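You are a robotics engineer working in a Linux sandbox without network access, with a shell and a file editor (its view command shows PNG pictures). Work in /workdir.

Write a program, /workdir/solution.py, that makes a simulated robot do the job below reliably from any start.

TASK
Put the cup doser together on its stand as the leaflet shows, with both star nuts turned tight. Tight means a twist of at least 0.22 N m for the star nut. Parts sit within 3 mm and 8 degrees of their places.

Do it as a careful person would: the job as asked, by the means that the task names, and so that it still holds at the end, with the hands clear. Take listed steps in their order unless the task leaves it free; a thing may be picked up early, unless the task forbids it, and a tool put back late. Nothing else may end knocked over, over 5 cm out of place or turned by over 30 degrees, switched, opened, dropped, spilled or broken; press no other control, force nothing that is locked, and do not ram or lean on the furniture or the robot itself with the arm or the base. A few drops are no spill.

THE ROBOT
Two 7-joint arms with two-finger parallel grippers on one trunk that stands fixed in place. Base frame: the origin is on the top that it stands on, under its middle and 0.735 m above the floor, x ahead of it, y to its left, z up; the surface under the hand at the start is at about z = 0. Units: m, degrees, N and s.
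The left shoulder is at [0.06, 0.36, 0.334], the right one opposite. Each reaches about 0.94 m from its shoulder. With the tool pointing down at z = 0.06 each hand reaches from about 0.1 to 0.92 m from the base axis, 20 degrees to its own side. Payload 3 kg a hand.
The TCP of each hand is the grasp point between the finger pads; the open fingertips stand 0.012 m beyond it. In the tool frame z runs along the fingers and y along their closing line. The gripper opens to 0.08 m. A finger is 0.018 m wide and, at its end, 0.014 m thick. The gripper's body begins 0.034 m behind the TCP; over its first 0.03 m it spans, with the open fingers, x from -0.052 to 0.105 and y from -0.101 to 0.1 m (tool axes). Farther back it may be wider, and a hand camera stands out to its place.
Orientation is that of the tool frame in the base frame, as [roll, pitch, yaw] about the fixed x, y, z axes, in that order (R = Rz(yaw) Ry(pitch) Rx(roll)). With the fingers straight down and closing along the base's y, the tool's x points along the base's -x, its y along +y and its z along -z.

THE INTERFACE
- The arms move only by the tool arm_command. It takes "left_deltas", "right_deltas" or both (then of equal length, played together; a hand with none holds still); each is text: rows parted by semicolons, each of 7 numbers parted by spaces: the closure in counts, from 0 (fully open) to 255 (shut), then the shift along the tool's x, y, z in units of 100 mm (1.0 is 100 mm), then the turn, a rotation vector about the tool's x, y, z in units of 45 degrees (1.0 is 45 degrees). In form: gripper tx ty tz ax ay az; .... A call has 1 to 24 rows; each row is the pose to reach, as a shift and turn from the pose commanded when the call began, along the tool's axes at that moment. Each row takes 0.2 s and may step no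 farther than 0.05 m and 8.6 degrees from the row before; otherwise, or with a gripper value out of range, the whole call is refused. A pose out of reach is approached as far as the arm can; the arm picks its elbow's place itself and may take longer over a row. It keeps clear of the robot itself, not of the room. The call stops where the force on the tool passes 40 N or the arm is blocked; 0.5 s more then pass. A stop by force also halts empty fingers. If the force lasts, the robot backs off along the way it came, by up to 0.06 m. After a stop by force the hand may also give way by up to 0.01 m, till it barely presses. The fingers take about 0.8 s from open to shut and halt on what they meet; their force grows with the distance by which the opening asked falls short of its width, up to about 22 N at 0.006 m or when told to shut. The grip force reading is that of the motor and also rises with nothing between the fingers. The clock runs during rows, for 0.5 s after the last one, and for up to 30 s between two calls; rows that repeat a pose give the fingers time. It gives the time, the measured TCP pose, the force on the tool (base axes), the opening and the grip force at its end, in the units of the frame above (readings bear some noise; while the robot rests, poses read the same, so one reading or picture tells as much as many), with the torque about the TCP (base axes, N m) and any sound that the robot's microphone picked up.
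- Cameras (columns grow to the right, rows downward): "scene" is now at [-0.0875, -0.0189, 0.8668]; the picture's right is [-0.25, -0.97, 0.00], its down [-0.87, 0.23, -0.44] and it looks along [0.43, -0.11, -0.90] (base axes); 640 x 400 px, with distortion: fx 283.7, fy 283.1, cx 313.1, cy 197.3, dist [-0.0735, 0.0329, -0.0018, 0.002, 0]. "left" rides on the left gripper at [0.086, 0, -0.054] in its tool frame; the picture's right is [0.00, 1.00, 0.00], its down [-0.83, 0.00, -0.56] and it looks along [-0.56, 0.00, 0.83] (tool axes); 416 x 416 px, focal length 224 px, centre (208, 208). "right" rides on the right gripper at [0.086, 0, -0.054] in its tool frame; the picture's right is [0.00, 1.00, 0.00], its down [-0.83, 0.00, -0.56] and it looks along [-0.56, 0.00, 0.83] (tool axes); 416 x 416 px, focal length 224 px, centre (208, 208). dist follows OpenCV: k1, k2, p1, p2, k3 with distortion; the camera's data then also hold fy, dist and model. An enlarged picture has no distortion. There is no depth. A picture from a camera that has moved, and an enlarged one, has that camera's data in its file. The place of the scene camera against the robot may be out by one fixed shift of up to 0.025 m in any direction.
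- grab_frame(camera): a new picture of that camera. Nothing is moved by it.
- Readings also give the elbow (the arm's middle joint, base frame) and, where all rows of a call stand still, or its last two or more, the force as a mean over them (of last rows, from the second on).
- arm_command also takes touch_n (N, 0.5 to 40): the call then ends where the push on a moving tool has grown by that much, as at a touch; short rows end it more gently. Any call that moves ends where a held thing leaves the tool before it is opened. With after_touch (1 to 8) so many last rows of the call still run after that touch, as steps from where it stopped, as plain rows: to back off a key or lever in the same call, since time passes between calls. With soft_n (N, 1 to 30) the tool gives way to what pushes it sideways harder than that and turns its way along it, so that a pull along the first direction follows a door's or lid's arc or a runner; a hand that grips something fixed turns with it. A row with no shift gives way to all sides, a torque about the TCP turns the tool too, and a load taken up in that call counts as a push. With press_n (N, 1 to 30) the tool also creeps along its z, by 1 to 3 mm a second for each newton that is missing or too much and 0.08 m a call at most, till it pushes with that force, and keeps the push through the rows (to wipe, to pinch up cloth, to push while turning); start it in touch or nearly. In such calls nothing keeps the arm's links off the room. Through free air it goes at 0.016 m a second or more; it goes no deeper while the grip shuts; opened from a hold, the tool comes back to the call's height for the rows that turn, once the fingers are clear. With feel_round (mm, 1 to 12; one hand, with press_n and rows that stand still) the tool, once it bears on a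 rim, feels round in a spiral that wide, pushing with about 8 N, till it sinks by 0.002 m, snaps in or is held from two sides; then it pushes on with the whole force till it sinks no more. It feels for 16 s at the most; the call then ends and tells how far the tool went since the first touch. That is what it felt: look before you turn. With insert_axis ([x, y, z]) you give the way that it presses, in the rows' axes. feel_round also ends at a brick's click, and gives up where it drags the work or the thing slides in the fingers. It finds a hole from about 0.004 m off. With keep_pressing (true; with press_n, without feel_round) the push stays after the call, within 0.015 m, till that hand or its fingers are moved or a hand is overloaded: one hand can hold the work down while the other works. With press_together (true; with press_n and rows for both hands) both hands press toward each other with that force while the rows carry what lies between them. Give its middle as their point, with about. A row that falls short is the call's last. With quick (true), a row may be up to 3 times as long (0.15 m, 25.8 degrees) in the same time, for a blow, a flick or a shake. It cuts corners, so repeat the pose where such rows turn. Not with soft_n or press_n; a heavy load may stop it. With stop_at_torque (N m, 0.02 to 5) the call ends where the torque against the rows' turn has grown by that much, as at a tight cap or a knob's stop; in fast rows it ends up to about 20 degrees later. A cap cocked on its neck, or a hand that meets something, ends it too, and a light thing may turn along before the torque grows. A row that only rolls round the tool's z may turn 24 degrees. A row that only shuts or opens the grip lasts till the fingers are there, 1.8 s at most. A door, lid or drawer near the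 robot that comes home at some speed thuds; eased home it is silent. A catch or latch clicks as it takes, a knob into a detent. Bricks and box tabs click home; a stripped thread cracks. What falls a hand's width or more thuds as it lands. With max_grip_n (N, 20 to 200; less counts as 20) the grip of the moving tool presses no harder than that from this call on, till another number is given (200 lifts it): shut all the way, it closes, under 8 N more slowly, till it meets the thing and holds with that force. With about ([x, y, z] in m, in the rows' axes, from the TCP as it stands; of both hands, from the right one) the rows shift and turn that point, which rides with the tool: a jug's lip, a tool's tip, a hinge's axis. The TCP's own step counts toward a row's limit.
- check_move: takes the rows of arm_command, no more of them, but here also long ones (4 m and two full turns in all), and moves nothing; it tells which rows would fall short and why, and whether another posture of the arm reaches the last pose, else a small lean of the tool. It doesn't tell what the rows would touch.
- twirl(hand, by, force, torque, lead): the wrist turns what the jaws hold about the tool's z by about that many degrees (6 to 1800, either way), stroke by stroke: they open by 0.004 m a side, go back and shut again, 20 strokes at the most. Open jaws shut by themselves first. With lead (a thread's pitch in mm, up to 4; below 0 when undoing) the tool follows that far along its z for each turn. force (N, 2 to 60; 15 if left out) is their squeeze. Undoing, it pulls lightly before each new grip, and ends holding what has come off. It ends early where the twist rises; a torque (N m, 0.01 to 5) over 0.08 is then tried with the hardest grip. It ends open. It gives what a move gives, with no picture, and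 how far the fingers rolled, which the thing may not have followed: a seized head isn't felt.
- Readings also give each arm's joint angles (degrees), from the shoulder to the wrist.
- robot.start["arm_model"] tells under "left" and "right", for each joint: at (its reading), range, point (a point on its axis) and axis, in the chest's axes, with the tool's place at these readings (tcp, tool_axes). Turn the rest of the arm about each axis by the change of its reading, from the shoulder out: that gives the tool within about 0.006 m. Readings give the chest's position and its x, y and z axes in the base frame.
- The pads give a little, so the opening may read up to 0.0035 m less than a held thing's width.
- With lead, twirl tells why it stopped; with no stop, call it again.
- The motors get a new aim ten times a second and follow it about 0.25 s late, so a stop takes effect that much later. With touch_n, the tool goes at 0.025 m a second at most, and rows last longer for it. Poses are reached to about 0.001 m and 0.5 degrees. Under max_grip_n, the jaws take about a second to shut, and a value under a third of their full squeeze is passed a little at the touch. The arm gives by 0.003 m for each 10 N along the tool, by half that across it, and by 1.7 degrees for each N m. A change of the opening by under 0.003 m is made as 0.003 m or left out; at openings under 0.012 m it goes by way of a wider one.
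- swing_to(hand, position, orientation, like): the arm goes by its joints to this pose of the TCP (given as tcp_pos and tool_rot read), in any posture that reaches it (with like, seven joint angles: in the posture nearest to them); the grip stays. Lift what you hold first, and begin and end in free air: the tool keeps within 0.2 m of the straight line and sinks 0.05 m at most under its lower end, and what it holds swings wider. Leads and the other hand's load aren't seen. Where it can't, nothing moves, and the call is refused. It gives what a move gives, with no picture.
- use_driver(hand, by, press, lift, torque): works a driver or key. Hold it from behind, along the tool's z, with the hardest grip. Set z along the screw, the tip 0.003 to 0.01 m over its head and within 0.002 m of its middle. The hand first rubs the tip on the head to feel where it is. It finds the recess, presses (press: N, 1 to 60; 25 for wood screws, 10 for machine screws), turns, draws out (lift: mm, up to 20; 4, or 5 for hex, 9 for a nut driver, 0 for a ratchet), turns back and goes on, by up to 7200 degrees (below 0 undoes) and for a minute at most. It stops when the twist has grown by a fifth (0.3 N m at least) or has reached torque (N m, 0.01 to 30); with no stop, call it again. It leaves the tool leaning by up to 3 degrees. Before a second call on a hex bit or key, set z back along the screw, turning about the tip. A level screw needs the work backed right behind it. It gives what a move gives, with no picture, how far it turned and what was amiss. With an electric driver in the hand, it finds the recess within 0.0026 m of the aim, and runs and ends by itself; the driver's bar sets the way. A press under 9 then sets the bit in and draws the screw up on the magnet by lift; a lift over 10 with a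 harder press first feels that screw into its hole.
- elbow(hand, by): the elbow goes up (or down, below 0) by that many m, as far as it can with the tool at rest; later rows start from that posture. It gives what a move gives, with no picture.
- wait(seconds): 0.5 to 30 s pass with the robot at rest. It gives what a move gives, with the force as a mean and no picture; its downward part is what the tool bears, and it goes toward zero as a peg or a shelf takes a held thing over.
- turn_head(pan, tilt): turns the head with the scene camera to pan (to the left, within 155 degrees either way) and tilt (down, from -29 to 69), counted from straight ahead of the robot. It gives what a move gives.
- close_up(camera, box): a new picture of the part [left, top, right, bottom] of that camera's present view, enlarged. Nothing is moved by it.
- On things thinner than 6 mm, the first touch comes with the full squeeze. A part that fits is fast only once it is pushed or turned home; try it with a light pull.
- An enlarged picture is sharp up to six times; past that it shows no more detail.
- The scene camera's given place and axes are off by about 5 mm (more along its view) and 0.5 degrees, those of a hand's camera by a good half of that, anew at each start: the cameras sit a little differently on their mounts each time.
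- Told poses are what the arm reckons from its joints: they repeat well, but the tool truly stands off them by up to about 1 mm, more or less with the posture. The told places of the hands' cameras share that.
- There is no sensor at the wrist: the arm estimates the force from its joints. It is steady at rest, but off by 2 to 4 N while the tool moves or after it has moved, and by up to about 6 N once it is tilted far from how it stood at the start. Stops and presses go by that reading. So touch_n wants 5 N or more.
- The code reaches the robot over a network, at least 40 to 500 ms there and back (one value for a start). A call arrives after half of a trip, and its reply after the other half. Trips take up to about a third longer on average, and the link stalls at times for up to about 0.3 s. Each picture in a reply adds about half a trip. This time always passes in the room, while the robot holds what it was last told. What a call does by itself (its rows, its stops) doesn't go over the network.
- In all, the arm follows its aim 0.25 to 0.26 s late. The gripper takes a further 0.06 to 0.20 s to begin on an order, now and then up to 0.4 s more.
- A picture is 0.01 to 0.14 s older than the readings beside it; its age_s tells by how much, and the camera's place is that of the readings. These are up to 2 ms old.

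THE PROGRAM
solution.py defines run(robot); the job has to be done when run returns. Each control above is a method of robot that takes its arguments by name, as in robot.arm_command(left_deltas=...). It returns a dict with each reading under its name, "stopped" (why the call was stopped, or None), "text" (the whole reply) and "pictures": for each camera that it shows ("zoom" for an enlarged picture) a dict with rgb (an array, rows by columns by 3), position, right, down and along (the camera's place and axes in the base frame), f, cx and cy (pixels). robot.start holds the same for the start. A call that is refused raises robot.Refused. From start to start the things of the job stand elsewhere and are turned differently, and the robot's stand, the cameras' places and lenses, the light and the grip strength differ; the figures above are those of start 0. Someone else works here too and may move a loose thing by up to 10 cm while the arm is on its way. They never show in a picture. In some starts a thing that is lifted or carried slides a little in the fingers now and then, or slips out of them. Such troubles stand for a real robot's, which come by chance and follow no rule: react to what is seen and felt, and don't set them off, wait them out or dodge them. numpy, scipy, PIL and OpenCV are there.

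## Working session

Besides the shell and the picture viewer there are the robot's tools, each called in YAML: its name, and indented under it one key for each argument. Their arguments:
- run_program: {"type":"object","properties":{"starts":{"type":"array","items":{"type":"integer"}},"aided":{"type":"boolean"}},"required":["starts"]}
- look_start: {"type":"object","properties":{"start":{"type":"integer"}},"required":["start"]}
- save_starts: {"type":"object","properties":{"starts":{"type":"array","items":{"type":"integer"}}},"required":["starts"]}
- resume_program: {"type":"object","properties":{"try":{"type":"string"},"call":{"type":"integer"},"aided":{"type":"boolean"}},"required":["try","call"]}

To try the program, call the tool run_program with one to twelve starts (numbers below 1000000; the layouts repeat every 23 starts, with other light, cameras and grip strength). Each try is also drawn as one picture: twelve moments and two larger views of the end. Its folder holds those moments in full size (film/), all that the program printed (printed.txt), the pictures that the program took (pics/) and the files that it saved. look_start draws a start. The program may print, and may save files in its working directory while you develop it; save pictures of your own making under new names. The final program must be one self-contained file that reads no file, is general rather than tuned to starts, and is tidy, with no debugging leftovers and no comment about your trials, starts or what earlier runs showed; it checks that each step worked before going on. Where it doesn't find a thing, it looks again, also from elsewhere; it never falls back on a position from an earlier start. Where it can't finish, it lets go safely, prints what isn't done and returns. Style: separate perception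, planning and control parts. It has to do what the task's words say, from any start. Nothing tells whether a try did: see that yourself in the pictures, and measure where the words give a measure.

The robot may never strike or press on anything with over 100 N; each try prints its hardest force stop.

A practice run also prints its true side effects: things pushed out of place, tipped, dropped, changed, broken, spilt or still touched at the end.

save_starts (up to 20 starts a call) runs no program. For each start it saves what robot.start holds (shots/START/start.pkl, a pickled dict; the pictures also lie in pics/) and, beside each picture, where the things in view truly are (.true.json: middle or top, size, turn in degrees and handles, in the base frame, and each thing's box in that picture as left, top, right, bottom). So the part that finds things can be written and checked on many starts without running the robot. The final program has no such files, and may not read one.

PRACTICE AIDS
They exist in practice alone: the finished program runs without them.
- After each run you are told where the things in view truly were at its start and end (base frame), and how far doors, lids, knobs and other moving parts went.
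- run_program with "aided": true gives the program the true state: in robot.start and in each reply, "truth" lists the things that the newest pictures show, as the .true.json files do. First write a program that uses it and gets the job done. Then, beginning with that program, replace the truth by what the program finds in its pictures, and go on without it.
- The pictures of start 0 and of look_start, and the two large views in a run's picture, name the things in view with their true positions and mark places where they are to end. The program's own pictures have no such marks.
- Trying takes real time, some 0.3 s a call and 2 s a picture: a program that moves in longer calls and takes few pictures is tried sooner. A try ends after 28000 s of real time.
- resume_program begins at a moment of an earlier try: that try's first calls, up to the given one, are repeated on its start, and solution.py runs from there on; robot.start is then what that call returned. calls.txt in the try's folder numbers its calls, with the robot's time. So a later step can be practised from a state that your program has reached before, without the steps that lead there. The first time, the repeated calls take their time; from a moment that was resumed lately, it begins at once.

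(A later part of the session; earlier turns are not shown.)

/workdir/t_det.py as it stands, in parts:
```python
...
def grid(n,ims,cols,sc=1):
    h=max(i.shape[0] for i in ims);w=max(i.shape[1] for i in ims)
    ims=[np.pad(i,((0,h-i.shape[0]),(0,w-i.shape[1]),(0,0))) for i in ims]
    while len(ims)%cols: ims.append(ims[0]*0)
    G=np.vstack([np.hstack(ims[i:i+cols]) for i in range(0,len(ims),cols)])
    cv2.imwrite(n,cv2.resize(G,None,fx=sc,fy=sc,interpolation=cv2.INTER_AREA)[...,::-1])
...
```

```bash
cd /workdir && ls && cat src/p1_geometry.py
```

```text
devlib.py
dump.py
exp1.py
exp2.py
exp3.py
fd2.py
fd3.py
fd4.py
fd5.py
fitdims.py
kin.py
meas.py
mont.py
par.pkl
pics
runs
shots
solution.py
src
start0
t_det.py
v
"""Assembles the cup doser on its stand, in the order of the leaflet.

Sections: geometry (poses and measured shapes), perception (edge models matched to
pictures), planning (reach and clearance), control (the arms) and the job itself.
Lengths are in metres and angles in degrees, except that shapes are given in millimetres.
"""
import itertools
from dataclasses import dataclass

import cv2
import numpy as np
from scipy.optimize import least_squares
from scipy.spatial import cKDTree
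from scipy.spatial.transform import Rotation

MM = 0.001


# --------------------------------------------------------------------------------------
# Geometry
# --------------------------------------------------------------------------------------

def make_pose(position=(0, 0, 0), rotation=np.eye(3)):
    pose = np.eye(4)
    pose[:3, :3], pose[:3, 3] = rotation, position
    return pose


def shift(x=0.0, y=0.0, z=0.0):
    return make_pose((x, y, z))


def spin(rotation_vector):
    return Rotation.from_rotvec(rotation_vector, degrees=True).as_matrix()


def turn(x=0.0, y=0.0, z=0.0):
    return make_pose(rotation=spin([x, y, z]))


def rotation_vector(pose):
    return Rotation.from_matrix(pose[:3, :3]).as_rotvec(degrees=True)


def inverse(pose):
    return make_pose(-pose[:3, :3].T @ pose[:3, 3], pose[:3, :3].T)


def apply(pose, points):
    return np.asarray(points) @ pose[:3, :3].T + pose[:3, 3]


def heading(pose):
    return np.degrees(np.arctan2(pose[1, 0], pose[0, 0]))


def lean(pose):
    """Angle between a pose's z axis and the vertical."""
    return np.degrees(np.arccos(np.clip(pose[2, 2], -1, 1)))


def apart(a, b):
    """Distance and angle between two poses."""
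    return np.linalg.norm(a[:3, 3] - b[:3, 3]), np.linalg.norm(rotation_vector(inverse(a) @ b))


def between(a, b, step, angle):
    """Evenly spaced poses after a, up to and including b."""
    distance, degrees = apart(a, b)
    count = int(np.ceil(max(distance / step, degrees / angle, 1e-6)))
    axis = rotation_vector(inverse(a) @ b)
    return [make_pose(a[:3, 3] + (b[:3, 3] - a[:3, 3]) * s, a[:3, :3] @ spin(axis * s))
            for s in np.arange(1, count + 1) / count]


def unit(degrees):
    angle = np.radians(degrees)
    return np.stack([np.cos(angle), np.sin(angle)], -1)


def at_height(points, z):
    return np.c_[points, np.broadcast_to(z, len(points))]


def slab_span(start, direction, half):
    """Where lines enter and leave the slab |s| < half."""
    direction = np.where(np.abs(direction) < 1e-9, 1e-9, direction)
    a, b = (-half - start) / direction, (half - start) / direction
    return np.minimum(a, b), np.maximum(a, b)


class Circle:
    def __init__(self, radius, centre=(0, 0)):
        self.radius, self.centre = radius * MM, np.array(centre) * MM

    def loop(self, spacing):
        """Points along the outline and its directions there."""
        angles = np.linspace(0, 360, max(10, int(2 * np.pi * self.radius / spacing)), endpoint=False)
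        return self.centre + self.radius * unit(angles), unit(angles + 90)

    def extremes(self, eye):
        """The places of the upright edges that are seen from an eye."""
        offset = eye[:2] - self.centre
        if np.hypot(*offset) <= self.radius:
            return np.zeros((0, 2))
        spread = np.arccos(self.radius / np.hypot(*offset)) * np.array([1, -1])
        return self.centre + self.radius * unit(np.degrees(np.arctan2(offset[1], offset[0]) + spread))

    def span(self, start, direction, grow):
        start = start - self.centre
        a, b = (direction ** 2).sum(1) + 1e-14, (start * direction).sum(1)
        root = np.sqrt(np.maximum(b * b - a * ((start ** 2).sum(1) - (self.radius + grow) ** 2), 0))
        return (-b - root) / a, (-b + root) / a

    def distance(self, points):
        return np.hypot(points[:, 0] - self.centre[0], points[:, 1] - self.centre[1]) - self.radius


class Polygon:
    """A convex outline with pairs of parallel sides; the first pair faces along x."""

    def __init__(self, widths, centre=(0, 0)):
        self.halves, self.centre = np.array(widths) * MM / 2, np.array(centre) * MM
        sides = unit(np.arange(2 * len(widths)) * 180 / len(widths))
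        self.normals, halves = sides[:len(widths)], np.tile(self.halves, 2)
        self.corners = self.centre + [np.linalg.solve(sides[[i - 1, i]], halves[[i - 1, i]])
                                      for i in range(len(sides))]

    def loop(self, spacing):
        points, directions = [], []
        for a, b in zip(self.corners, np.roll(self.corners, -1, 0)):
            count = max(2, int(np.hypot(*(b - a)) / spacing))
            points.append(a + np.outer((np.arange(count) + 0.5) / count, b - a))
            directions.append(np.tile((b - a) / np.hypot(*(b - a)), (count, 1)))
        return np.vstack(points), np.vstack(directions)

    def extremes(self, eye):
        return self.corners

    def span(self, start, direction, grow):
        enter, leave = slab_span((start - self.centre) @ self.normals.T, direction @ self.normals.T,
                                 self.halves + grow)
        return enter.max(1), leave.min(1)

    def distance(self, points):
        return (np.abs((points[:, :2] - self.centre) @ self.normals.T) - self.halves).max(1)


def rectangle(x0, x1, y0, y1):
    return Polygon((abs(x1 - x0), abs(y1 - y0)), ((x0 + x1) / 2, (y0 + y1) / 2))


def hexagon(width):
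    return Polygon((width,) * 3)


def star(radius, depth, z):
    """Edge points and directions of a six-lobed outline with a lobe along x."""
    angles = np.arange(0, 360, 5.0)
    points = unit(angles) * (radius + depth * np.cos(np.radians(6 * angles)))[:, None] * MM
    directions = np.roll(points, -1, 0) - np.roll(points, 1, 0)
    return at_height(points, z * MM), at_height(directions / np.hypot(*directions.T)[:, None], 0)


class Block:
    """An upright prism with holes through it. `edges` names those that show in pictures."""

    def __init__(self, outline, bottom, top, holes=(), edges='top bottom sides', spacing=1.5):
        self.outline, self.holes, self.edges = outline, holes, edges
        self.bottom, self.top, self.spacing = bottom * MM, top * MM, spacing * MM

    def loops(self):
        for outline in (self.outline, *self.holes):
            points, directions = outline.loop(self.spacing)
            for name, z in (('top', self.top), ('bottom', self.bottom)):
                if name in self.edges:
                    yield at_height(points, z), at_height(directions, 0)

    def sides(self, eye):
        heights = np.arange(self.bottom + self.spacing, self.top - self.spacing / 2, self.spacing)
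        for place in self.outline.extremes(eye) if 'sides' in self.edges else ():
            yield at_height(np.tile(place, (len(heights), 1)), heights), np.tile([0, 0, 1.0], (len(heights), 1))

    def hides(self, points, sight, grow):
        enter, leave = slab_span(points[:, 2] - (self.top + self.bottom) / 2, sight[:, 2],
                                 (self.top - self.bottom) / 2 + grow)
        near, far = self.outline.span(points[:, :2], sight[:, :2], grow)
        enter, leave = np.maximum(np.maximum(enter, near), 0), np.minimum(np.minimum(leave, far), 1)
        hidden = enter < leave
        for hole in self.holes if hidden.any() else ():
            near, far = hole.span(points[:, :2], sight[:, :2], -grow)
            hidden &= (near > enter) | (far < leave)
        return hidden

    def distance(self, points):
        return np.maximum(self.outline.distance(points),
                          np.maximum(points[:, 2] - self.top, self.bottom - points[:, 2]))

    def surface(self):
        spacing = max(4 * MM, 1.5 * self.spacing)
        rim = np.vstack([self.outline.loop(spacing)[0], getattr(self.outline, 'corners', np.zeros((0, 2)))])
        levels = np.linspace(self.bottom, self.top, int((self.top - self.bottom) / (1.5 * spacing)) + 2)
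        face = np.array(list(itertools.product(*(np.arange(a, b, 1.5 * spacing)
                                                 for a, b in zip(rim.min(0), rim.max(0))))))
        return np.vstack([at_height(rim, z) for z in levels]
                         + [at_height(face[self.outline.distance(face) < 0], self.top)])


class Shape:
    """A rigid body made of blocks, with the edges by which it is recognised."""

    def __init__(self, *blocks, loops=()):
        self.blocks = blocks
        self.loops = [loop for block in blocks for loop in block.loops()] + list(loops)
        self.surface = np.vstack([block.surface() for block in blocks])
        self.height = self.surface[:, 2].max()
        self.middle = (self.surface.min(0) + self.surface.max(0)) / 2
        self.radius = np.linalg.norm(self.surface - self.middle, axis=1).max()

    def edges(self, eye):
        lines = self.loops + [side for block in self.blocks for side in block.sides(eye)]
        return np.vstack([points for points, _ in lines]), np.vstack([along for _, along in lines])

    def hides(self, points, eye, grow):
        """Which of the points this shape, thickened by `grow`, hides from the eye."""
        return np.any([block.hides(points, eye - points, grow) for block in self.blocks], axis=0)

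    def distance(self, points):
        return np.min([block.distance(points) for block in self.blocks], axis=0)


def tube(inner, outer, bottom, top, **options):
    return Block(Circle(outer), bottom, top, [Circle(inner)], **options)


def box(x0, x1, y0, y1, bottom, top, edges='', **options):
    return Block(rectangle(x0, x1, y0, y1), bottom, top, edges=edges, **options)


def disc(hole_radius, hub_radius):
    holes = [Circle(hole_radius, HOLE_CIRCLE / MM * unit(60 * i)) for i in range(6)]
    return Shape(Block(Circle(77.7), 0, 6, holes, edges='top', spacing=3),
                 Block(Circle(hub_radius), 6, 26, [hexagon(24.3)], edges='top sides', spacing=2))


def hand_shape(opening):
    """The gripper with its camera, in the tool frame."""
    half = opening / MM / 2
    fingers = [box(-wide, wide, side * (half + inner), side * (half + outer), back, front)
               for side in (1, -1)
               for wide, inner, outer, back, front in ((9, 0, 14.5, -6, 12), (10, 6, 21, -14, -6),
                                                       (10.5, 11, 26.5, -34, -14))]
    return Shape(*fingers, box(-22, 22, -103, 103, -118, -34, spacing=8), box(-53, -22, -17, 17, -81, -43),
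                 box(69, 106, -14, 14, -83, -46), box(22, 69, -8, 8, -98, -70),
                 Block(Circle(47), -290, -95, edges='', spacing=12),
                 box(-35, 35, 0, 90, -162, -118, spacing=12))


HOLE_CIRCLE = 55 * MM
POST = 112 * MM
SHAFT_TOP, POST_TOP, STUD = 91 * MM, 103 * MM, 16 * MM

# The stand's origin is under the shaft, and its x axis points at the post.
STAND = Shape(box(-95, 144.5, -99, 88, 0, 12, edges='top', spacing=4),
              Block(Circle(79.8), 12, 16, edges='top', spacing=3),
              Block(hexagon(24), 16, 87.5, spacing=2), Block(hexagon(19), 87.5, 91, edges='top'),
              Block(Circle(3.9), 91, 107, edges='sides'),
              Block(Polygon((14, 14), (112, 0)), 12, 100, spacing=2),
              Block(Polygon((10, 10), (112, 0)), 100, 103, edges='top'),
              Block(Circle(3.9, (112, 0)), 103, 119, edges='sides'))

# The leaflet's origin is the middle of its lower edge; its z axis is the printed side.
LEAFLET = Shape(box(0, 305, -210, 210, -4, 0, edges='top', spacing=6))
LEAFLET_SLOPE = turn(y=-63.5)
LEAFLET_PROP = Shape(*(box(0.5 * z, 190 - 0.3 * z, -210, 210, z - 25, z, spacing=10) for z in range(25, 226, 25)))

TRUNK = Shape(Block(Circle(48), 0, 92, edges='', spacing=4), box(-108, 71, -30, 30, 90, 110, spacing=3),
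              *(Block(Circle(22, (-0.13 * (z - 110), 0)), z, z + 60, edges='', spacing=6) for z in range(110, 850, 60)),
              *(block for y in (-360, 360) for block in (
                  Block(Circle(73, (60, y)), 0, 240, edges='', spacing=5),
                  box(-95, 72, y - 100, y + 100, 0, 25, spacing=6), box(-95, 60, y - 80, y + 80, 25, 135, spacing=8))))


@dataclass(frozen=True, eq=False)
class Kind:
    """A kind of part. Its origin is the middle of its underside, as it is fitted."""
    name: str
    count: int
    shape: Shape
    colour: str
    symmetry: int         # how many turns about z look alike; 0 for a round part
    width: float          # across the place where it is gripped
    overlap: float        # how far the fingertips reach down past its top
    reversible: bool = False


RING = Kind('thrust ring', 1, Shape(tube(14.5, 21.7, 0, 10)), 'brass', 0, 44 * MM, 8 * MM, True)
SLEEVE = Kind('post sleeve', 1, Shape(tube(10.25, 14.8, 0, 71, spacing=2)), 'dark', 0, 30 * MM, 14 * MM, True)
CUP_DISC = Kind('cup disc', 1, disc(15.3, 20.2), 'pale', 6, 41 * MM, 11 * MM)
CUP = Kind('dosing cup', 6, Shape(tube(13.7, 15, 0, 38.5), tube(15, 18.4, 14.5, 17)), 'dark', 0, 30 * MM, 12 * MM)
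SPACER = Kind('dose spacer', 1, Shape(tube(14.5, 20.8, 0, 14)), 'orange', 0, 42 * MM, 10 * MM, True)
LINER_DISC = Kind('liner disc', 1, disc(12.3, 20.7), 'pale', 6, 42 * MM, 13 * MM)
LINER = Kind('cup liner', 6, Shape(tube(10, 12, 1, 30, edges='bottom sides'),
                                   Block(Circle(16.9), 30, 40, [Circle(13)], edges='top sides'),
                                   tube(10, 16.9, 30, 31, edges='bottom')), 'blue', 0, 34 * MM, 8 * MM)
SCRAPER = Kind('scraper', 1, Shape(Block(Polygon((29.7, 29.7)), 0, 20, [Polygon((14.7, 14.7))]),
                                   box(-78, -15, -7, 7, 11, 20, edges='top bottom sides', spacing=2.5),
                                   box(-76, -33, -3, 3, 0, 11)), 'red', 1, 30 * MM, 13 * MM)
NUT = Kind('star nut', 2, Shape(Block(Circle(15), 0, 10, edges='bottom'), Block(Circle(16.5), 10, 21, edges=''),
                                loops=[star(16.3, 1.5, 22), star(17.9, 1.55, 20.5)]), 'dark', 6, 35 * MM, 9 * MM)
KINDS = (RING, SLEEVE, CUP_DISC, CUP, SPACER, LINER_DISC, LINER, SCRAPER, NUT)


@dataclass(eq=False)
class Body:
    """A shape at a pose; `kind` is given for the doser's parts."""
    shape: Shape
    pose: np.ndarray
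    kind: Kind = None

    @property
    def middle(self):
        return apply(self.pose, self.shape.middle)

    @property
    def surface(self):
        return apply(self.pose, self.shape.surface)

    def moved(self, pose):
        return Body(self.shape, pose, self.kind)


def part_at(kind, pose):
    return Body(kind.shape, pose, kind)
```

```bash
cd /workdir && cat src/p2_perception.py && cat t_det.py && cat kin.py && cat devlib.py
```

```text
# --------------------------------------------------------------------------------------
# Perception
# --------------------------------------------------------------------------------------

class Picture:
    """A picture without distortion, with its camera's pose in the base frame."""

    def __init__(self, rgb, pose, focal, centre):
        self.rgb, self.pose, self.focal, self.centre = rgb, pose, focal, np.array(centre)
        self.size = np.array(rgb.shape[1::-1])
        self.smooth = cv2.GaussianBlur(rgb.astype(np.float32), (0, 0), 0.8)
        dx, dy = (cv2.Sobel(self.smooth, cv2.CV_32F, *order, scale=1 / 8) for order in ((1, 0), (0, 1)))
        energy = (dx * dx + dy * dy).sum(2)
        self.noise = max(1.0, 1.5 * np.sqrt(np.median(energy)))
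        # Edge direction as a doubled angle, so that the sign of the contrast does not matter.
        self.field = (((dx * dx - dy * dy).sum(2) + 2j * (dx * dy).sum(2))
                      / (energy + (2.5 * self.noise) ** 2)).astype(np.complex64)
        self.masks = {}

    @classmethod
    def from_reply(cls, data, mount=np.eye(4)):
        axes = Rotation.from_matrix(np.c_[data['right'], data['down'], data['along']]).as_matrix()
        return cls(np.asarray(data['rgb']), make_pose(data['position'], axes) @ mount, data['f'],
                   (data['cx'] - 0.5, data['cy'] - 0.5))

    @property
    def eye(self):
        return self.pose[:3, 3]

    def seen_from(self, pose):
        return Picture(self.rgb, pose, self.focal, self.centre)

    def reduced(self, point, pixel):
        """This picture, made coarser if a pixel covers less than `pixel` at the point."""
        scale = self.pixel_size(point) / pixel
        if scale > 0.8:
            return self
        rgb = cv2.resize(self.rgb, None, fx=scale, fy=scale, interpolation=cv2.INTER_AREA)
        return Picture(rgb, self.pose, self.focal * scale, (self.centre + 0.5) * scale - 0.5)

    def pixel_size(self, point):
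        return max((point - self.eye) @ self.pose[:3, 2], 0.02) / self.focal

    def project(self, points):
        local = apply(inverse(self.pose), points)
        return self.centre + self.focal * local[..., :2] / np.maximum(local[..., 2:], 1e-3)

    def contains(self, pixels, border=2):
        return np.all((pixels > border) & (pixels < self.size - 1 - border), axis=-1)

    def on_plane(self, pixel, z):
        """Where a pixel's ray meets a level plane."""
        ray = self.pose[:3, :3] @ np.r_[(pixel - self.centre) / self.focal, 1]
        return self.eye + ray * (z - self.eye[2]) / min(ray[2], -1e-3)

    def normals(self, points, directions):
        along = self.project(points + 0.1 * MM * directions) - self.project(points)
        return np.c_[along[:, 1], -along[:, 0]] / (np.hypot(*along.T)[:, None] + 1e-12)

    def unhidden(self, points, bodies, grow=0.5 * MM):
        free = self.contains(self.project(points))
        for body in bodies:
            if free.any():
                local = inverse(body.pose)
                free[free] = ~body.shape.hides(apply(local, points[free]), apply(local, self.eye), grow)
        return free

    def edges(self, body, others=()):
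        """The edge points of a body that show, their directions, and their share of all that face the camera."""
        eye = apply(inverse(body.pose), self.eye)
        points, directions = body.shape.edges(eye)
        facing = ~body.shape.hides(points, eye, -0.3 * MM)
        points, directions = apply(body.pose, points[facing]), directions[facing] @ body.pose[:3, :3].T
        free = self.unhidden(points, others)
        return points[free], directions[free], free.mean()

    def mask(self, colour):
        if not self.masks:
            hue, saturation, value = cv2.split(cv2.cvtColor(self.smooth / 255, cv2.COLOR_RGB2HSV))
            green = (hue > 80) & (hue < 185) & (saturation > 0.12) & (value > 0.15)
            level = np.median(value[green]) if green.any() else 0.5
            strong = (saturation > 0.4) & (value > 0.12)
            self.masks = {'red': strong & ((hue < 12) | (hue > 340)), 'orange': strong & (hue >= 10) & (hue < 35),
                          'brass': (saturation > 0.3) & (value > 0.1) & (hue >= 29) & (hue < 75),
                          'blue': strong & (hue > 195) & (hue < 250),
                          'dark': (value < 0.62 * level) & ~(strong & ~green),
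                          'pale': (saturation < 0.25) & (value > 0.8 * level) & ~(green & (value < 1.2 * level))}
        return self.masks[colour]

    def colour_share(self, body, colour):
        """How much of the area that a body covers has that colour."""
        region = np.zeros(self.rgb.shape[:2], np.uint8)
        cv2.fillConvexPoly(region, self.outline(body).astype(np.int32), 1)
        return self.mask(colour)[region > 0].mean() if region.any() else 0.0

    def outline(self, body):
        return cv2.convexHull(np.clip(self.project(body.surface), -4000, 4000).astype(np.float32))


def sample(image, pixels):
    pixels = pixels.astype(np.float32)
    return cv2.remap(image, pixels[..., 0], pixels[..., 1], cv2.INTER_LINEAR, borderMode=cv2.BORDER_REPLICATE)


def edge_offsets(picture, pixels, normals, reach):
    """Offsets and strengths of the colour steps that lie across each edge point, within `reach` pixels."""
    steps = np.arange(-reach - 1, reach + 1.01, 0.5)
    across = pixels[:, None] + normals[:, None] * steps[:, None]
    along = np.c_[-normals[:, 1], normals[:, 0]][:, None]
    rows = [sample(picture.smooth, across + k * along) for k in (-1, 0, 1)]
    profile = sum(rows) / 3
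    slope = np.linalg.norm(profile[:, 2:] - profile[:, :-2], axis=2)
    drift = np.linalg.norm(rows[2] - rows[0], axis=2)[:, 2:-2] / 2
    before, here, after = slope[:, :-2], slope[:, 1:-1], slope[:, 2:]
    peak = (here >= before) & (here > after) & (here > 1.2 * picture.noise) & (drift < 0.6 * here)
    offsets = steps[2:-2] + 0.25 * (before - after) / np.minimum(before - 2 * here + after, -1e-6)
    return np.where(peak, offsets, 0), peak * here ** 2 / (here ** 2 + (3 * picture.noise) ** 2)


@dataclass
class Match:
    body: Body
    support: float    # how well the picture's edges bear out the model's, from 0 to 1
    shown: float      # the share of the model's edges that is in view


@dataclass
class Play:
    """How far a pose may be from the one expected: along and about the given axes, at a pivot."""
    along: tuple
    about: tuple
    axes: np.ndarray = None
    pivot: np.ndarray = None


def fit(picture, body, play, others=(), expected=None, reach=2 * MM):
    """Moves a body, within its play about the expected pose, until its edges lie on the picture's."""
    expected = body.pose if expected is None else expected
    axes = np.eye(3) if play.axes is None else play.axes
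    pivot = apply(inverse(expected), apply(expected, body.shape.middle) if play.pivot is None else play.pivot)
    # The last unknown is the model's scale, as blur makes outlines look a little larger or smaller.
    stiffness = 1 / np.r_[play.along, play.about, 0.1 * MM / body.shape.radius] ** 2
    pixel = picture.pixel_size(body.middle)
    tolerance, noise = max(0.9, 0.35 * MM / pixel), max(1.0, 0.4 * MM / pixel)
    pose, scale, support, shown = body.pose, 0.0, 0.0, 0.0
    for width in (max(2.5, reach / pixel), max(2.5, reach / pixel / 2), max(2, 2 * tolerance)):
        points, directions, shown = picture.edges(body.moved(pose), others)
        if len(points) < 12:
            return Match(body.moved(pose), 0.0, 0.0)
        local, normals = apply(inverse(pose), points) - pivot, picture.normals(points, directions)
        origin = picture.project(apply(pose, pivot + local * (1 + scale)))
        offsets, strengths = edge_offsets(picture, origin, normals, width)
        for window in np.geomspace(width, max(tolerance, width / 3), 4):
            centre = apply(pose, pivot)
            arms = local @ pose[:3, :3].T * (1 + scale)
            pixels = picture.project(centre + arms)
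            gaps = offsets - ((pixels - origin) * normals).sum(1)[:, None]
            weights = strengths / (1 + (gaps / window) ** 2) ** 2
            nearest = np.arange(len(gaps)), weights.argmax(1)
            gaps, weights = gaps[nearest], weights[nearest]
            depth = (centre + arms - picture.eye) @ picture.pose[:3, 2]
            gradient = (np.c_[picture.focal * normals, -((pixels - picture.centre) * normals).sum(1)]
                        @ picture.pose[:3, :3].T / depth[:, None])
            jacobian = np.c_[gradient @ axes, np.radians(np.cross(arms, gradient)) @ axes, (gradient * arms).sum(1)]
            error = np.r_[(centre - apply(expected, pivot)) @ axes, rotation_vector(pose @ inverse(expected)) @ axes, scale]
            weighted = jacobian.T * weights / noise ** 2
            step = np.linalg.solve(weighted @ jacobian + np.diag(stiffness), weighted @ gaps - stiffness * error)
            pose = make_pose(centre + axes @ step[:3], spin(axes @ step[3:6])) @ shift(*-centre) @ pose
            scale += step[6]
        support = (strengths * np.exp(-0.5 * ((offsets - (jacobian @ step + ((pixels - origin) * normals).sum(1))[:, None])
                                              / tolerance) ** 2)).max(1).mean()
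    return Match(body.moved(pose), support, shown)


def sweep(picture, body, reach, others=()):
    """Slides a body's edges over the picture by up to `reach` pixels; gives the score of each shift."""
    points, directions, _ = picture.edges(body, others)
    scores = np.zeros((2 * reach + 1,) * 2, np.float32)
    if len(points) < 12:
        return scores
    chosen = np.linspace(0, len(points) - 1, min(len(points), 110)).astype(int)
    points, normals = points[chosen], picture.normals(points[chosen], directions[chosen])
    field = np.pad(picture.field, reach)
    for (u, v), wanted in zip(np.round(picture.project(points)).astype(int), (normals @ [1, -1j]) ** 2):
        scores += (field[v:v + 2 * reach + 1, u:u + 2 * reach + 1] * np.complex64(wanted)).real
    return scores / len(points)


def best_shifts(picture, body, reach, least, others=()):
    """The level shifts of a body at which its edges match best, as (score, body) pairs."""
    scores = sweep(picture, body, reach, others)
    peaks = np.argwhere((scores >= cv2.dilate(scores, np.ones((9, 9)))) & (scores > least))
    middle = body.middle
    return [(scores[v, u], body.moved(shift(*picture.on_plane(picture.project(middle) + (u - reach, v - reach), middle[2])
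                                            - middle) @ body.pose)) for v, u in peaks]


ON_TABLE = Play((0.02, 0.02, 1.5 * MM), (0.3, 0.3, 20))


def headings(kind, step):
    return np.arange(0, 360 / kind.symmetry, step) if kind.symmetry else [0.0]


def upright_poses(kind):
    return [turn(z=angle) for angle in headings(kind, np.degrees(3.5 * MM / kind.shape.radius))]


def search(picture, kind, rests, wanted, others=(), cell=0.07):
    """Looks all over a picture for a kind of part in any of its rest poses, at places that are `wanted`."""
    reach = max(8, int(cell * picture.focal))
    colour = cv2.integral(picture.mask(kind.colour).astype(np.uint8))
    found = []
    for pixel in itertools.product(*(np.arange(reach, size + reach, 2 * reach) for size in picture.size)):
        pixel = np.minimum(pixel, picture.size - reach)
        place = picture.on_plane(pixel, kind.shape.middle[2])
        extent = kind.shape.radius / picture.pixel_size(place)
        (u0, v0), (u1, v1) = np.clip([pixel - reach - extent / 2, pixel + reach + extent / 2], 0, picture.size).astype(int)
        coloured = colour[v1, u1] - colour[v0, u1] - colour[v1, u0] + colour[v0, u0]
        if coloured < 0.08 * extent ** 2 or not wanted(place, 1.5 * cell * np.linalg.norm(place - picture.eye)):
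            continue
        for rest in rests:
            middle = apply(rest, kind.shape.middle)
            body = part_at(kind, shift(*picture.on_plane(pixel, middle[2]) - middle) @ rest)
            found += best_shifts(picture, body, reach, 0.27)
    matches, tried = [], []
    for _, body in sorted(found, key=lambda pair: -pair[0]):
        crowded = sum(np.linalg.norm(body.middle - middle) < kind.shape.radius / 2 for middle in tried) >= 3
        if not crowded and wanted(body.middle, 0) and picture.colour_share(body, kind.colour) > 0.05:
            tried.append(body.middle)
            matches.append(fit(picture, body, ON_TABLE, others))
    return matches
import sys,time,pickle,json,re
exec(open('src/p1_geometry.py').read()+open('src/p2_perception.py').read())
def draw(pic,bodies,others=(),sc=1.0,labels=None):
    im=cv2.resize(pic.rgb,None,fx=sc,fy=sc,interpolation=cv2.INTER_CUBIC) if sc!=1 else pic.rgb.copy()
    for i,b in enumerate(bodies):
        P,_,_=pic.edges(b,others)
        for u in pic.project(P): cv2.circle(im,tuple((((u+.5)*sc-.5)*8).astype(int)),4,(255,0,255),-1,cv2.LINE_AA,3)
        if labels: cv2.putText(im,labels[i],tuple((pic.project(b.middle)*sc+[-20,-22]).astype(int)),0,0.4,(255,255,0))
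    return im
def grid(n,ims,cols,sc=1):
    h=max(i.shape[0] for i in ims);w=max(i.shape[1] for i in ims)
    ims=[np.pad(i,((0,h-i.shape[0]),(0,w-i.shape[1]),(0,0))) for i in ims]
    while len(ims)%cols: ims.append(ims[0]*0)
    G=np.vstack([np.hstack(ims[i:i+cols]) for i in range(0,len(ims),cols)])
    cv2.imwrite(n,cv2.resize(G,None,fx=sc,fy=sc,interpolation=cv2.INTER_AREA)[...,::-1])
if __name__=='__main__':
    s=int(sys.argv[1])
    L=pickle.load(open(f'runs/007_start{s}/log.pkl','rb'))
    ims=[]
    for e in [L[i] for i in (2,3,4,7)]:
        pic=Picture.from_reply(e['pic']); allm=[]
        for k in KINDS:
            t=time.time(); M=search(pic,k,upright_poses(k),lambda p,r: p[0]<0.8+r)
            M.sort(key=lambda m:-m.support)
            print(k.name,round(time.time()-t,1),[(m.body.middle[:2].round(3).tolist(),round(float(m.support),2),round(float(pic.colour_share(m.body,k.colour)),2)) for m in M[:5]])
        print()
import numpy as np
from scipy.spatial.transform import Rotation as Rot
LO=np.array([-164,-99,-164,6,-164,-33,-209.]); HI=np.array([164,99,164,174,164,179,119.])
def rz(a):
    c,s=np.cos(a),np.sin(a); R=np.zeros(np.shape(a)+(3,3)); R[...,0,0]=c;R[...,0,1]=-s;R[...,1,0]=s;R[...,1,1]=c;R[...,2,2]=1; return R
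def ry(a):
    c,s=np.cos(a),np.sin(a); R=np.zeros(np.shape(a)+(3,3)); R[...,0,0]=c;R[...,0,2]=s;R[...,2,0]=-s;R[...,2,2]=c;R[...,1,1]=1; return R
class Kin:
    def __init__(s,hand):
        s.sg=1 if hand=='right' else -1
        s.S=np.array([0.06,-0.36*s.sg,0.334]); s.sign=np.array([s.sg,1,s.sg,1,s.sg,1,s.sg])
    def fk(s,q):
        q=np.radians(np.asarray(q,float)*s.sign)
        R3=rz(q[...,0])@ry(q[...,1])@rz(q[...,2]); U=s.S+R3@[0,0,0.316]; E=s.S+R3@[0.0825,0,0.316]
        R4=R3@ry(q[...,3]); F=E+R4@[-0.0825,0,0]; W=E+R4@[-0.0825,0,0.384]
        R6=R4@rz(q[...,4])@ry(q[...,5]); T=W+R6@[-0.088,0,0.207]
        return T,R6@rz(q[...,6]),(U,E,F,W)
    def ik(s,p,R,step=4):
        q7=np.radians(np.arange(LO[6],HI[6],step))*s.sg
        R6=R@rz(-q7); W=p-R6@[-0.088,0,0.207]; D=W-s.S; L=np.linalg.norm(D,axis=1)
        a=np.hypot(.316,.0825); b=np.hypot(.384,.0825)
        with np.errstate(invalid='ignore'):
            q4=np.arccos((L**2-a*a-b*b)/(2*a*b))+np.arctan2(.0825,.316)+np.arctan2(.0825,.384)
            D4=np.array([0.0825,0,0.316])@ry(q4)+[-0.0825,0,0.384]
            D6=np.einsum('nji,nj->ni',R6,D)
            base=np.arctan2(-D6[:,0],D6[:,2]); off=np.arccos(D4[:,2]/np.hypot(D6[:,0],D6[:,2]))
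        out=[]
        for q6 in (base+off,base-off):
            D5=np.einsum('nij,nj->ni',ry(q6),D6)
            q5=np.arctan2(D4[:,1],D4[:,0])-np.arctan2(D5[:,1],D5[:,0])
            R3=R6@ry(-q6)@rz(-q5)@ry(-q4)
            for k in (1,-1):
                q2=k*np.arccos(np.clip(R3[:,2,2],-1,1)); q1=np.arctan2(k*R3[:,1,2],k*R3[:,0,2]); q3=np.arctan2(k*R3[:,2,1],-k*R3[:,2,0])
                out.append(np.c_[q1,q2,q3,q4,q5,q6,q7])
        q=np.degrees(np.concatenate(out))*s.sign; q[:,:6]=(q[:,:6]+180)%360-180
        return q[np.all((q>LO)&(q<HI),axis=1)]
def margin(q): return np.minimum(q-LO,HI-q).min(axis=-1)
if __name__=='__main__':
    import pickle
    from devlib import *
    np.set_printoptions(precision=3,suppress=True,linewidth=160)
    L=pickle.load(open('runs/005_start8/log.pkl','rb'))
    for h in ('left','right'):
      K=Kin(h)
      for e in L[::8]:
        st=e['state']; T,R,J=K.fk(st[h+'_joint angles'])
        print((T-st[h+'_tcp_pos'])*1000, Rot.from_matrix(R.T@rot(st[h+'_tool_rot'])).as_rotvec(degrees=True),(J[1]-st[h+'_elbow'])*1000)
        Q=K.ik(T,R,1); print('   ',len(Q),np.abs(K.fk(Q)[0]-T).max(), np.abs(Q-st[h+'_joint angles']).max(1).min())
    K=Kin('right')
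    for r in (0.14,0.17,0.2,0.23,0.26,0.29,0.32):
        for z in (0.03,0.1,0.2):
            Q=np.concatenate([K.ik(np.array([0.06+r,-0.36,z]),down(y),2) for y in (0,)])
            if len(Q): 
                i=np.argmax(margin(Q)); print(r,z,len(Q),margin(Q)[i].round(1),Q[i].round(0),K.fk(Q[i])[2][1])
            else: print(r,z,'none')
import numpy as np, time, pickle
from scipy.spatial.transform import Rotation as Rot
def rot(rpy): return Rot.from_euler('xyz', rpy, degrees=True).as_matrix()
def rpy(R): return Rot.from_matrix(R).as_euler('xyz', degrees=True)
def down(yaw=0, tilt=0):
    """yaw 0: camera toward robot. tilt>0: camera lowered (looks more level)"""
    return rot([0,0,yaw]) @ np.diag([-1.,1,-1]) @ rot([0,-tilt,0])
CAMP=np.array([0.086,0,-0.054]); CAMA=np.array([-0.5624,0,0.8269])
class Dev:
    def __init__(s, robot):
        s.r=robot; s.last=robot.start; s.grip={'left':0,'right':0}; s.log=[]
        s.cmd={h:s.pose(h) for h in ('left','right')}
    def pose(s,h): return np.array(s.last[h+'_tcp_pos']), rot(s.last[h+'_tool_rot'])
    def swing(s,h,p,R,**k):
        s.last=s.r.swing_to(hand=h,position=[float(x) for x in p],orientation=[float(x) for x in rpy(R)],**k); s.cmd[h]=(np.array(p,float),R); return s.last
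    def move(s,h,p,R=None,g=None,step=0.04,hold=1,**k):
        if g is not None: s.grip[h]=g
        p=np.array(p,float)
        while True:
            p0,R0=s.cmd[h]
            if R is None: R=R0
            d=R0.T@(p-p0); rv=Rot.from_matrix(R0.T@R).as_rotvec(degrees=True)
            n=int(max(1,np.ceil(np.linalg.norm(d)/step),np.ceil(np.linalg.norm(rv)/8)))
            m=min(n,24-hold)
            fr=[(i+1)/n for i in range(m)]; fr+= [fr[-1]]*hold
            rows=';'.join('%d '%s.grip[h]+' '.join('%.5f'%x for x in np.r_[d*f*10,rv*f/45]) for f in fr)
            s.last=s.r.arm_command(**{h+'_deltas':rows},**k)
            s.cmd[h]=(p0+R0@d*fr[-1], R0@Rot.from_rotvec(rv*fr[-1],degrees=True).as_matrix())
            if s.last['stopped']:
                print('STOP',s.last['stopped']); s.cmd[h]=s.pose(h); return s.last
            if m==n: return s.last
    def aim(s,h,target,dist,yaw,tilt):
        R=down(yaw,tilt); c=np.array(target)-R@CAMA*dist
        return c-R@CAMP,R
    def zoom(s,h,target,half,tag=''):
        p,R=s.pose(h); c=p+R@CAMP
        v=R.T@(np.array(target)-c); z=v@CAMA; u=208+224.4*v[1]/z; w=208+224.4*(v@np.array([-0.8269,0,-0.5624]))/z
        hp=max(35,224.4*half/z)
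        box=[int(max(0,u-hp)),int(max(0,w-hp)),int(min(416,u+hp)),int(min(416,w+hp))]
        r=s.r.close_up(camera=h,box=box); s.keep(r['pictures']['zoom'],h,tag); return r
    def frame(s,h,tag=''):
        r=s.r.grab_frame(camera=h); s.keep(r['pictures'][h],h,tag); return r['pictures'][h]
    def keep(s,pic,h,tag):
        s.log.append(dict(pic=pic,cam=h,tag=tag,state={k:v for k,v in s.last.items() if k not in('pictures','text')}))
    def save(s): pickle.dump(s.log,open('log.pkl','wb'))
def best_q(h,p,R):
    K=Kin(h); Q=K.ik(np.array(p,float),R,2)
    if not len(Q): return None
    E=K.fk(Q)[2][1]
    c=-np.minimum(margin(Q),15)+0.05*np.abs(Q[:,2])+0.05*np.abs(Q[:,4])+0.02*np.abs(Q[:,0])
    return Q[np.argmin(c)]
def go(d,h,p,R):
    q=best_q(h,p,R)
    if q is None: print('no ik',p); return False
    try: d.swing(h,p,R,like=[float(x) for x in q])
    except d.r.Refused as e: print('refused',p,e); return False
    print(d.last['t'],h,np.round(p,4),d.last[h+'_tcp_pos'],q.round(0),d.last[h+'_joint angles'],d.last['stopped'])
    d.last=d.r.wait(seconds=0.5)
    print('      ',d.last[h+'_tcp_pos'],d.last[h+'_tool_rot'],rpy(R).round(1))
    return True
```

```bash
cd /workdir && ls start0/pics v | head -100 && cat exp3.py && ls runs && ls runs/007_start3 && cat shots/0/pics/*scene*.true.json | head -60
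```

```text
start0/pics:
000_left.json
000_left.png
000_right.json
000_right.png
000_scene.json
000_scene.png

v:
a.png
b.png
l
def goq(d,h,q,n=2):
    K=Kin(h); q0=np.array(d.last[h+'_joint angles']); q=np.array(q,float)
    for f in np.arange(1,n+1)/n:
        qq=q0+(q-q0)*f; p,R,_=K.fk(qq)
        d.swing(h,p,R,like=[float(x) for x in qq])
    print(d.last['t'],h,p.round(3),d.last[h+'_joint angles'])
def run(robot):
    d=Dev(robot)
    try:
        for h in ('left','right'): goq(d,h,[-90,5,0,95,0,80,0])
        d.last=robot.turn_head(pan=0,tilt=65); print(d.last['pictures'].keys())
        r=robot.close_up(camera='scene',box=[0,0,640,400]); d.keep(r['pictures']['zoom'],'scene','all')
        for v in (85,200):
            for u in (30,152,274,396):
                r=robot.close_up(camera='scene',box=[u,v,u+213,v+133]); d.keep(r['pictures']['zoom'],'scene','tile')
        if abs(robot.start['left_tcp_pos'][0]-0.5352)<0.001:
            goq(d,'left',[20,-20,0,130,0,70,0])
            for yaw,tilt,dist in ((-130,25,0.42),(-165,20,0.42),(-90,20,0.3)):
                p,R=d.aim('left',[0,0,0.08],dist,yaw,tilt)
                if go(d,'left',p,R): d.frame('left','mast')
    finally: d.save()
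002_start0
003_start8
004_start10
005_start8
006_start8
007_start0
007_start1
007_start10
007_start11
007_start2
007_start3
007_start4
007_start5
007_start6
007_start7
007_start8
007_start9
calls.txt
film
film.png
log.pkl
pics
printed.txt
solution.py
{"time_s": 0.0, "things": [{"name": "thrust ring", "centre": [0.231, 0.03, 0.005], "size": [0.044, 0.044, 0.01], "yaw": -116.0, "tilt": 0, "foot_top_z": [0.0, 0.01], "box": [265, 230, 279, 245]}, {"name": "cup disc", "centre": [0.434, 0.091, 0.013], "size": [0.156, 0.156, 0.026], "yaw": -88.0, "tilt": 0, "foot_top_z": [0.0, 0.026], "box": [222, 169, 266, 209]}, {"name": "dose spacer", "centre": [0.274, -0.558, 0.007], "size": [0.042, 0.042, 0.014], "yaw": 88.0, "tilt": 0, "foot_top_z": [0.0, 0.014], "box": [429, 180, 443, 192]}, {"name": "liner disc", "centre": [0.417, -0.481, 0.013], "size": [0.156, 0.156, 0.026], "yaw": -91.0, "tilt": 0, "foot_top_z": [0.0, 0.026], "box": [379, 140, 422, 177]}, {"name": "dosing cup", "centre": [0.399, 0.228, 0.019], "size": [0.037, 0.037, 0.038], "yaw": 143.0, "tilt": 0, "foot_top_z": [0.0, 0.039], "box": [198, 196, 211, 209]}, {"name": "dosing cup", "centre": [0.122, 0.216, 0.019], "size": [0.037, 0.037, 0.038], "yaw": 88.0, "tilt": 0, "foot_top_z": [0.0, 0.039], "box": [209, 278, 224, 291]}, {"name": "cup liner", "centre": [0.2, -0.183, 0.02], "size": [0.034, 0.032, 0.04], "yaw": 78.0, "tilt": 0, "foot_top_z": [0.0, 0.04], "box": [334, 222, 345, 234]}, {"name": "dosing cup", "centre": [0.272, 0.153, 0.019], "size": [0.037, 0.037, 0.038], "yaw": -29.0, "tilt": 0, "foot_top_z": [0.0, 0.039], "box": [225, 226, 237, 239]}, {"name": "cup liner", "centre": [0.571, -0.486, 0.02], "size": [0.034, 0.032, 0.04], "yaw": -121.0, "tilt": 0, "foot_top_z": [0.0, 0.04], "box": [383, 116, 392, 128]}, {"name":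 "dosing cup", "centre": [0.211, -0.058, 0.019], "size": [0.037, 0.037, 0.038], "yaw": 106.0, "tilt": 0, "foot_top_z": [0.0, 0.039], "box": [295, 228, 306, 241]}, {"name": "cup liner", "centre": [0.464, -0.697, 0.02], "size": [0.034, 0.032, 0.04], "yaw": 78.0, "tilt": 0, "foot_top_z": [0.0, 0.04], "box": [443, 127, 455, 140]}, {"name": "dosing cup", "centre": [0.593, 0.1, 0.019], "size": [0.037, 0.037, 0.038], "yaw": -73.0, "tilt": 0, "foot_top_z": [0.0, 0.039], "box": [230, 143, 241, 156]}, {"name": "cup liner", "centre": [0.238, -0.35, 0.02], "size": [0.034, 0.032, 0.04], "yaw": -174.0, "tilt": 0, "foot_top_z": [0.0, 0.04], "box": [380, 200, 391, 212]}, {"name": "dosing cup", "centre": [0.624, 0.166, 0.019], "size": [0.037, 0.037, 0.038], "yaw": 16.0, "tilt": 0, "foot_top_z": [0.0, 0.039], "box": [211, 141, 222, 153]}, {"name": "cup liner", "centre": [0.524, -0.35, 0.02], "size": [0.034, 0.032, 0.04], "yaw": -103.0, "tilt": 0, "foot_top_z": [0.0, 0.04], "box": [353, 133, 362, 145]}, {"name": "post sleeve", "centre": [0.525, -0.218, 0.036], "size": [0.03, 0.03, 0.071], "yaw": 23.0, "tilt": 0, "foot_top_z": [0.0, 0.071], "box": [319, 134, 328, 153]}]}
```

View /workdir/start0/pics/000_scene.png

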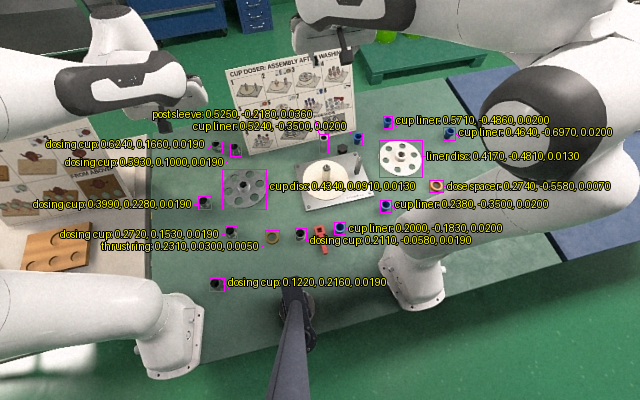

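```bash
cd /workdir && cat > /tmp/a.py <<'E'
import pickle,cv2,numpy as np
exec(open('t_det.py').read().split("if __name__")[0])
ims=[pickle.load(open(f'runs/007_start{s}/log.pkl','rb'))[0]['pic']['rgb'] for s in range(12)]
grid('v/a.png',ims,3,0.9)
E
python3 /tmp/a.py; cat runs/007_start3/calls.txt
```

```text
1 1.9 s swing_to
2 3.9 s swing_to
3 7.2 s swing_to
4 10.4 s swing_to
5 11.5 s turn_head
6 11.6 s close_up
7 11.8 s close_up
8 11.9 s close_up
9 12.1 s close_up
10 12.2 s close_up
11 12.3 s close_up
12 12.5 s close_up
13 12.7 s close_up
14 12.8 s close_up
```

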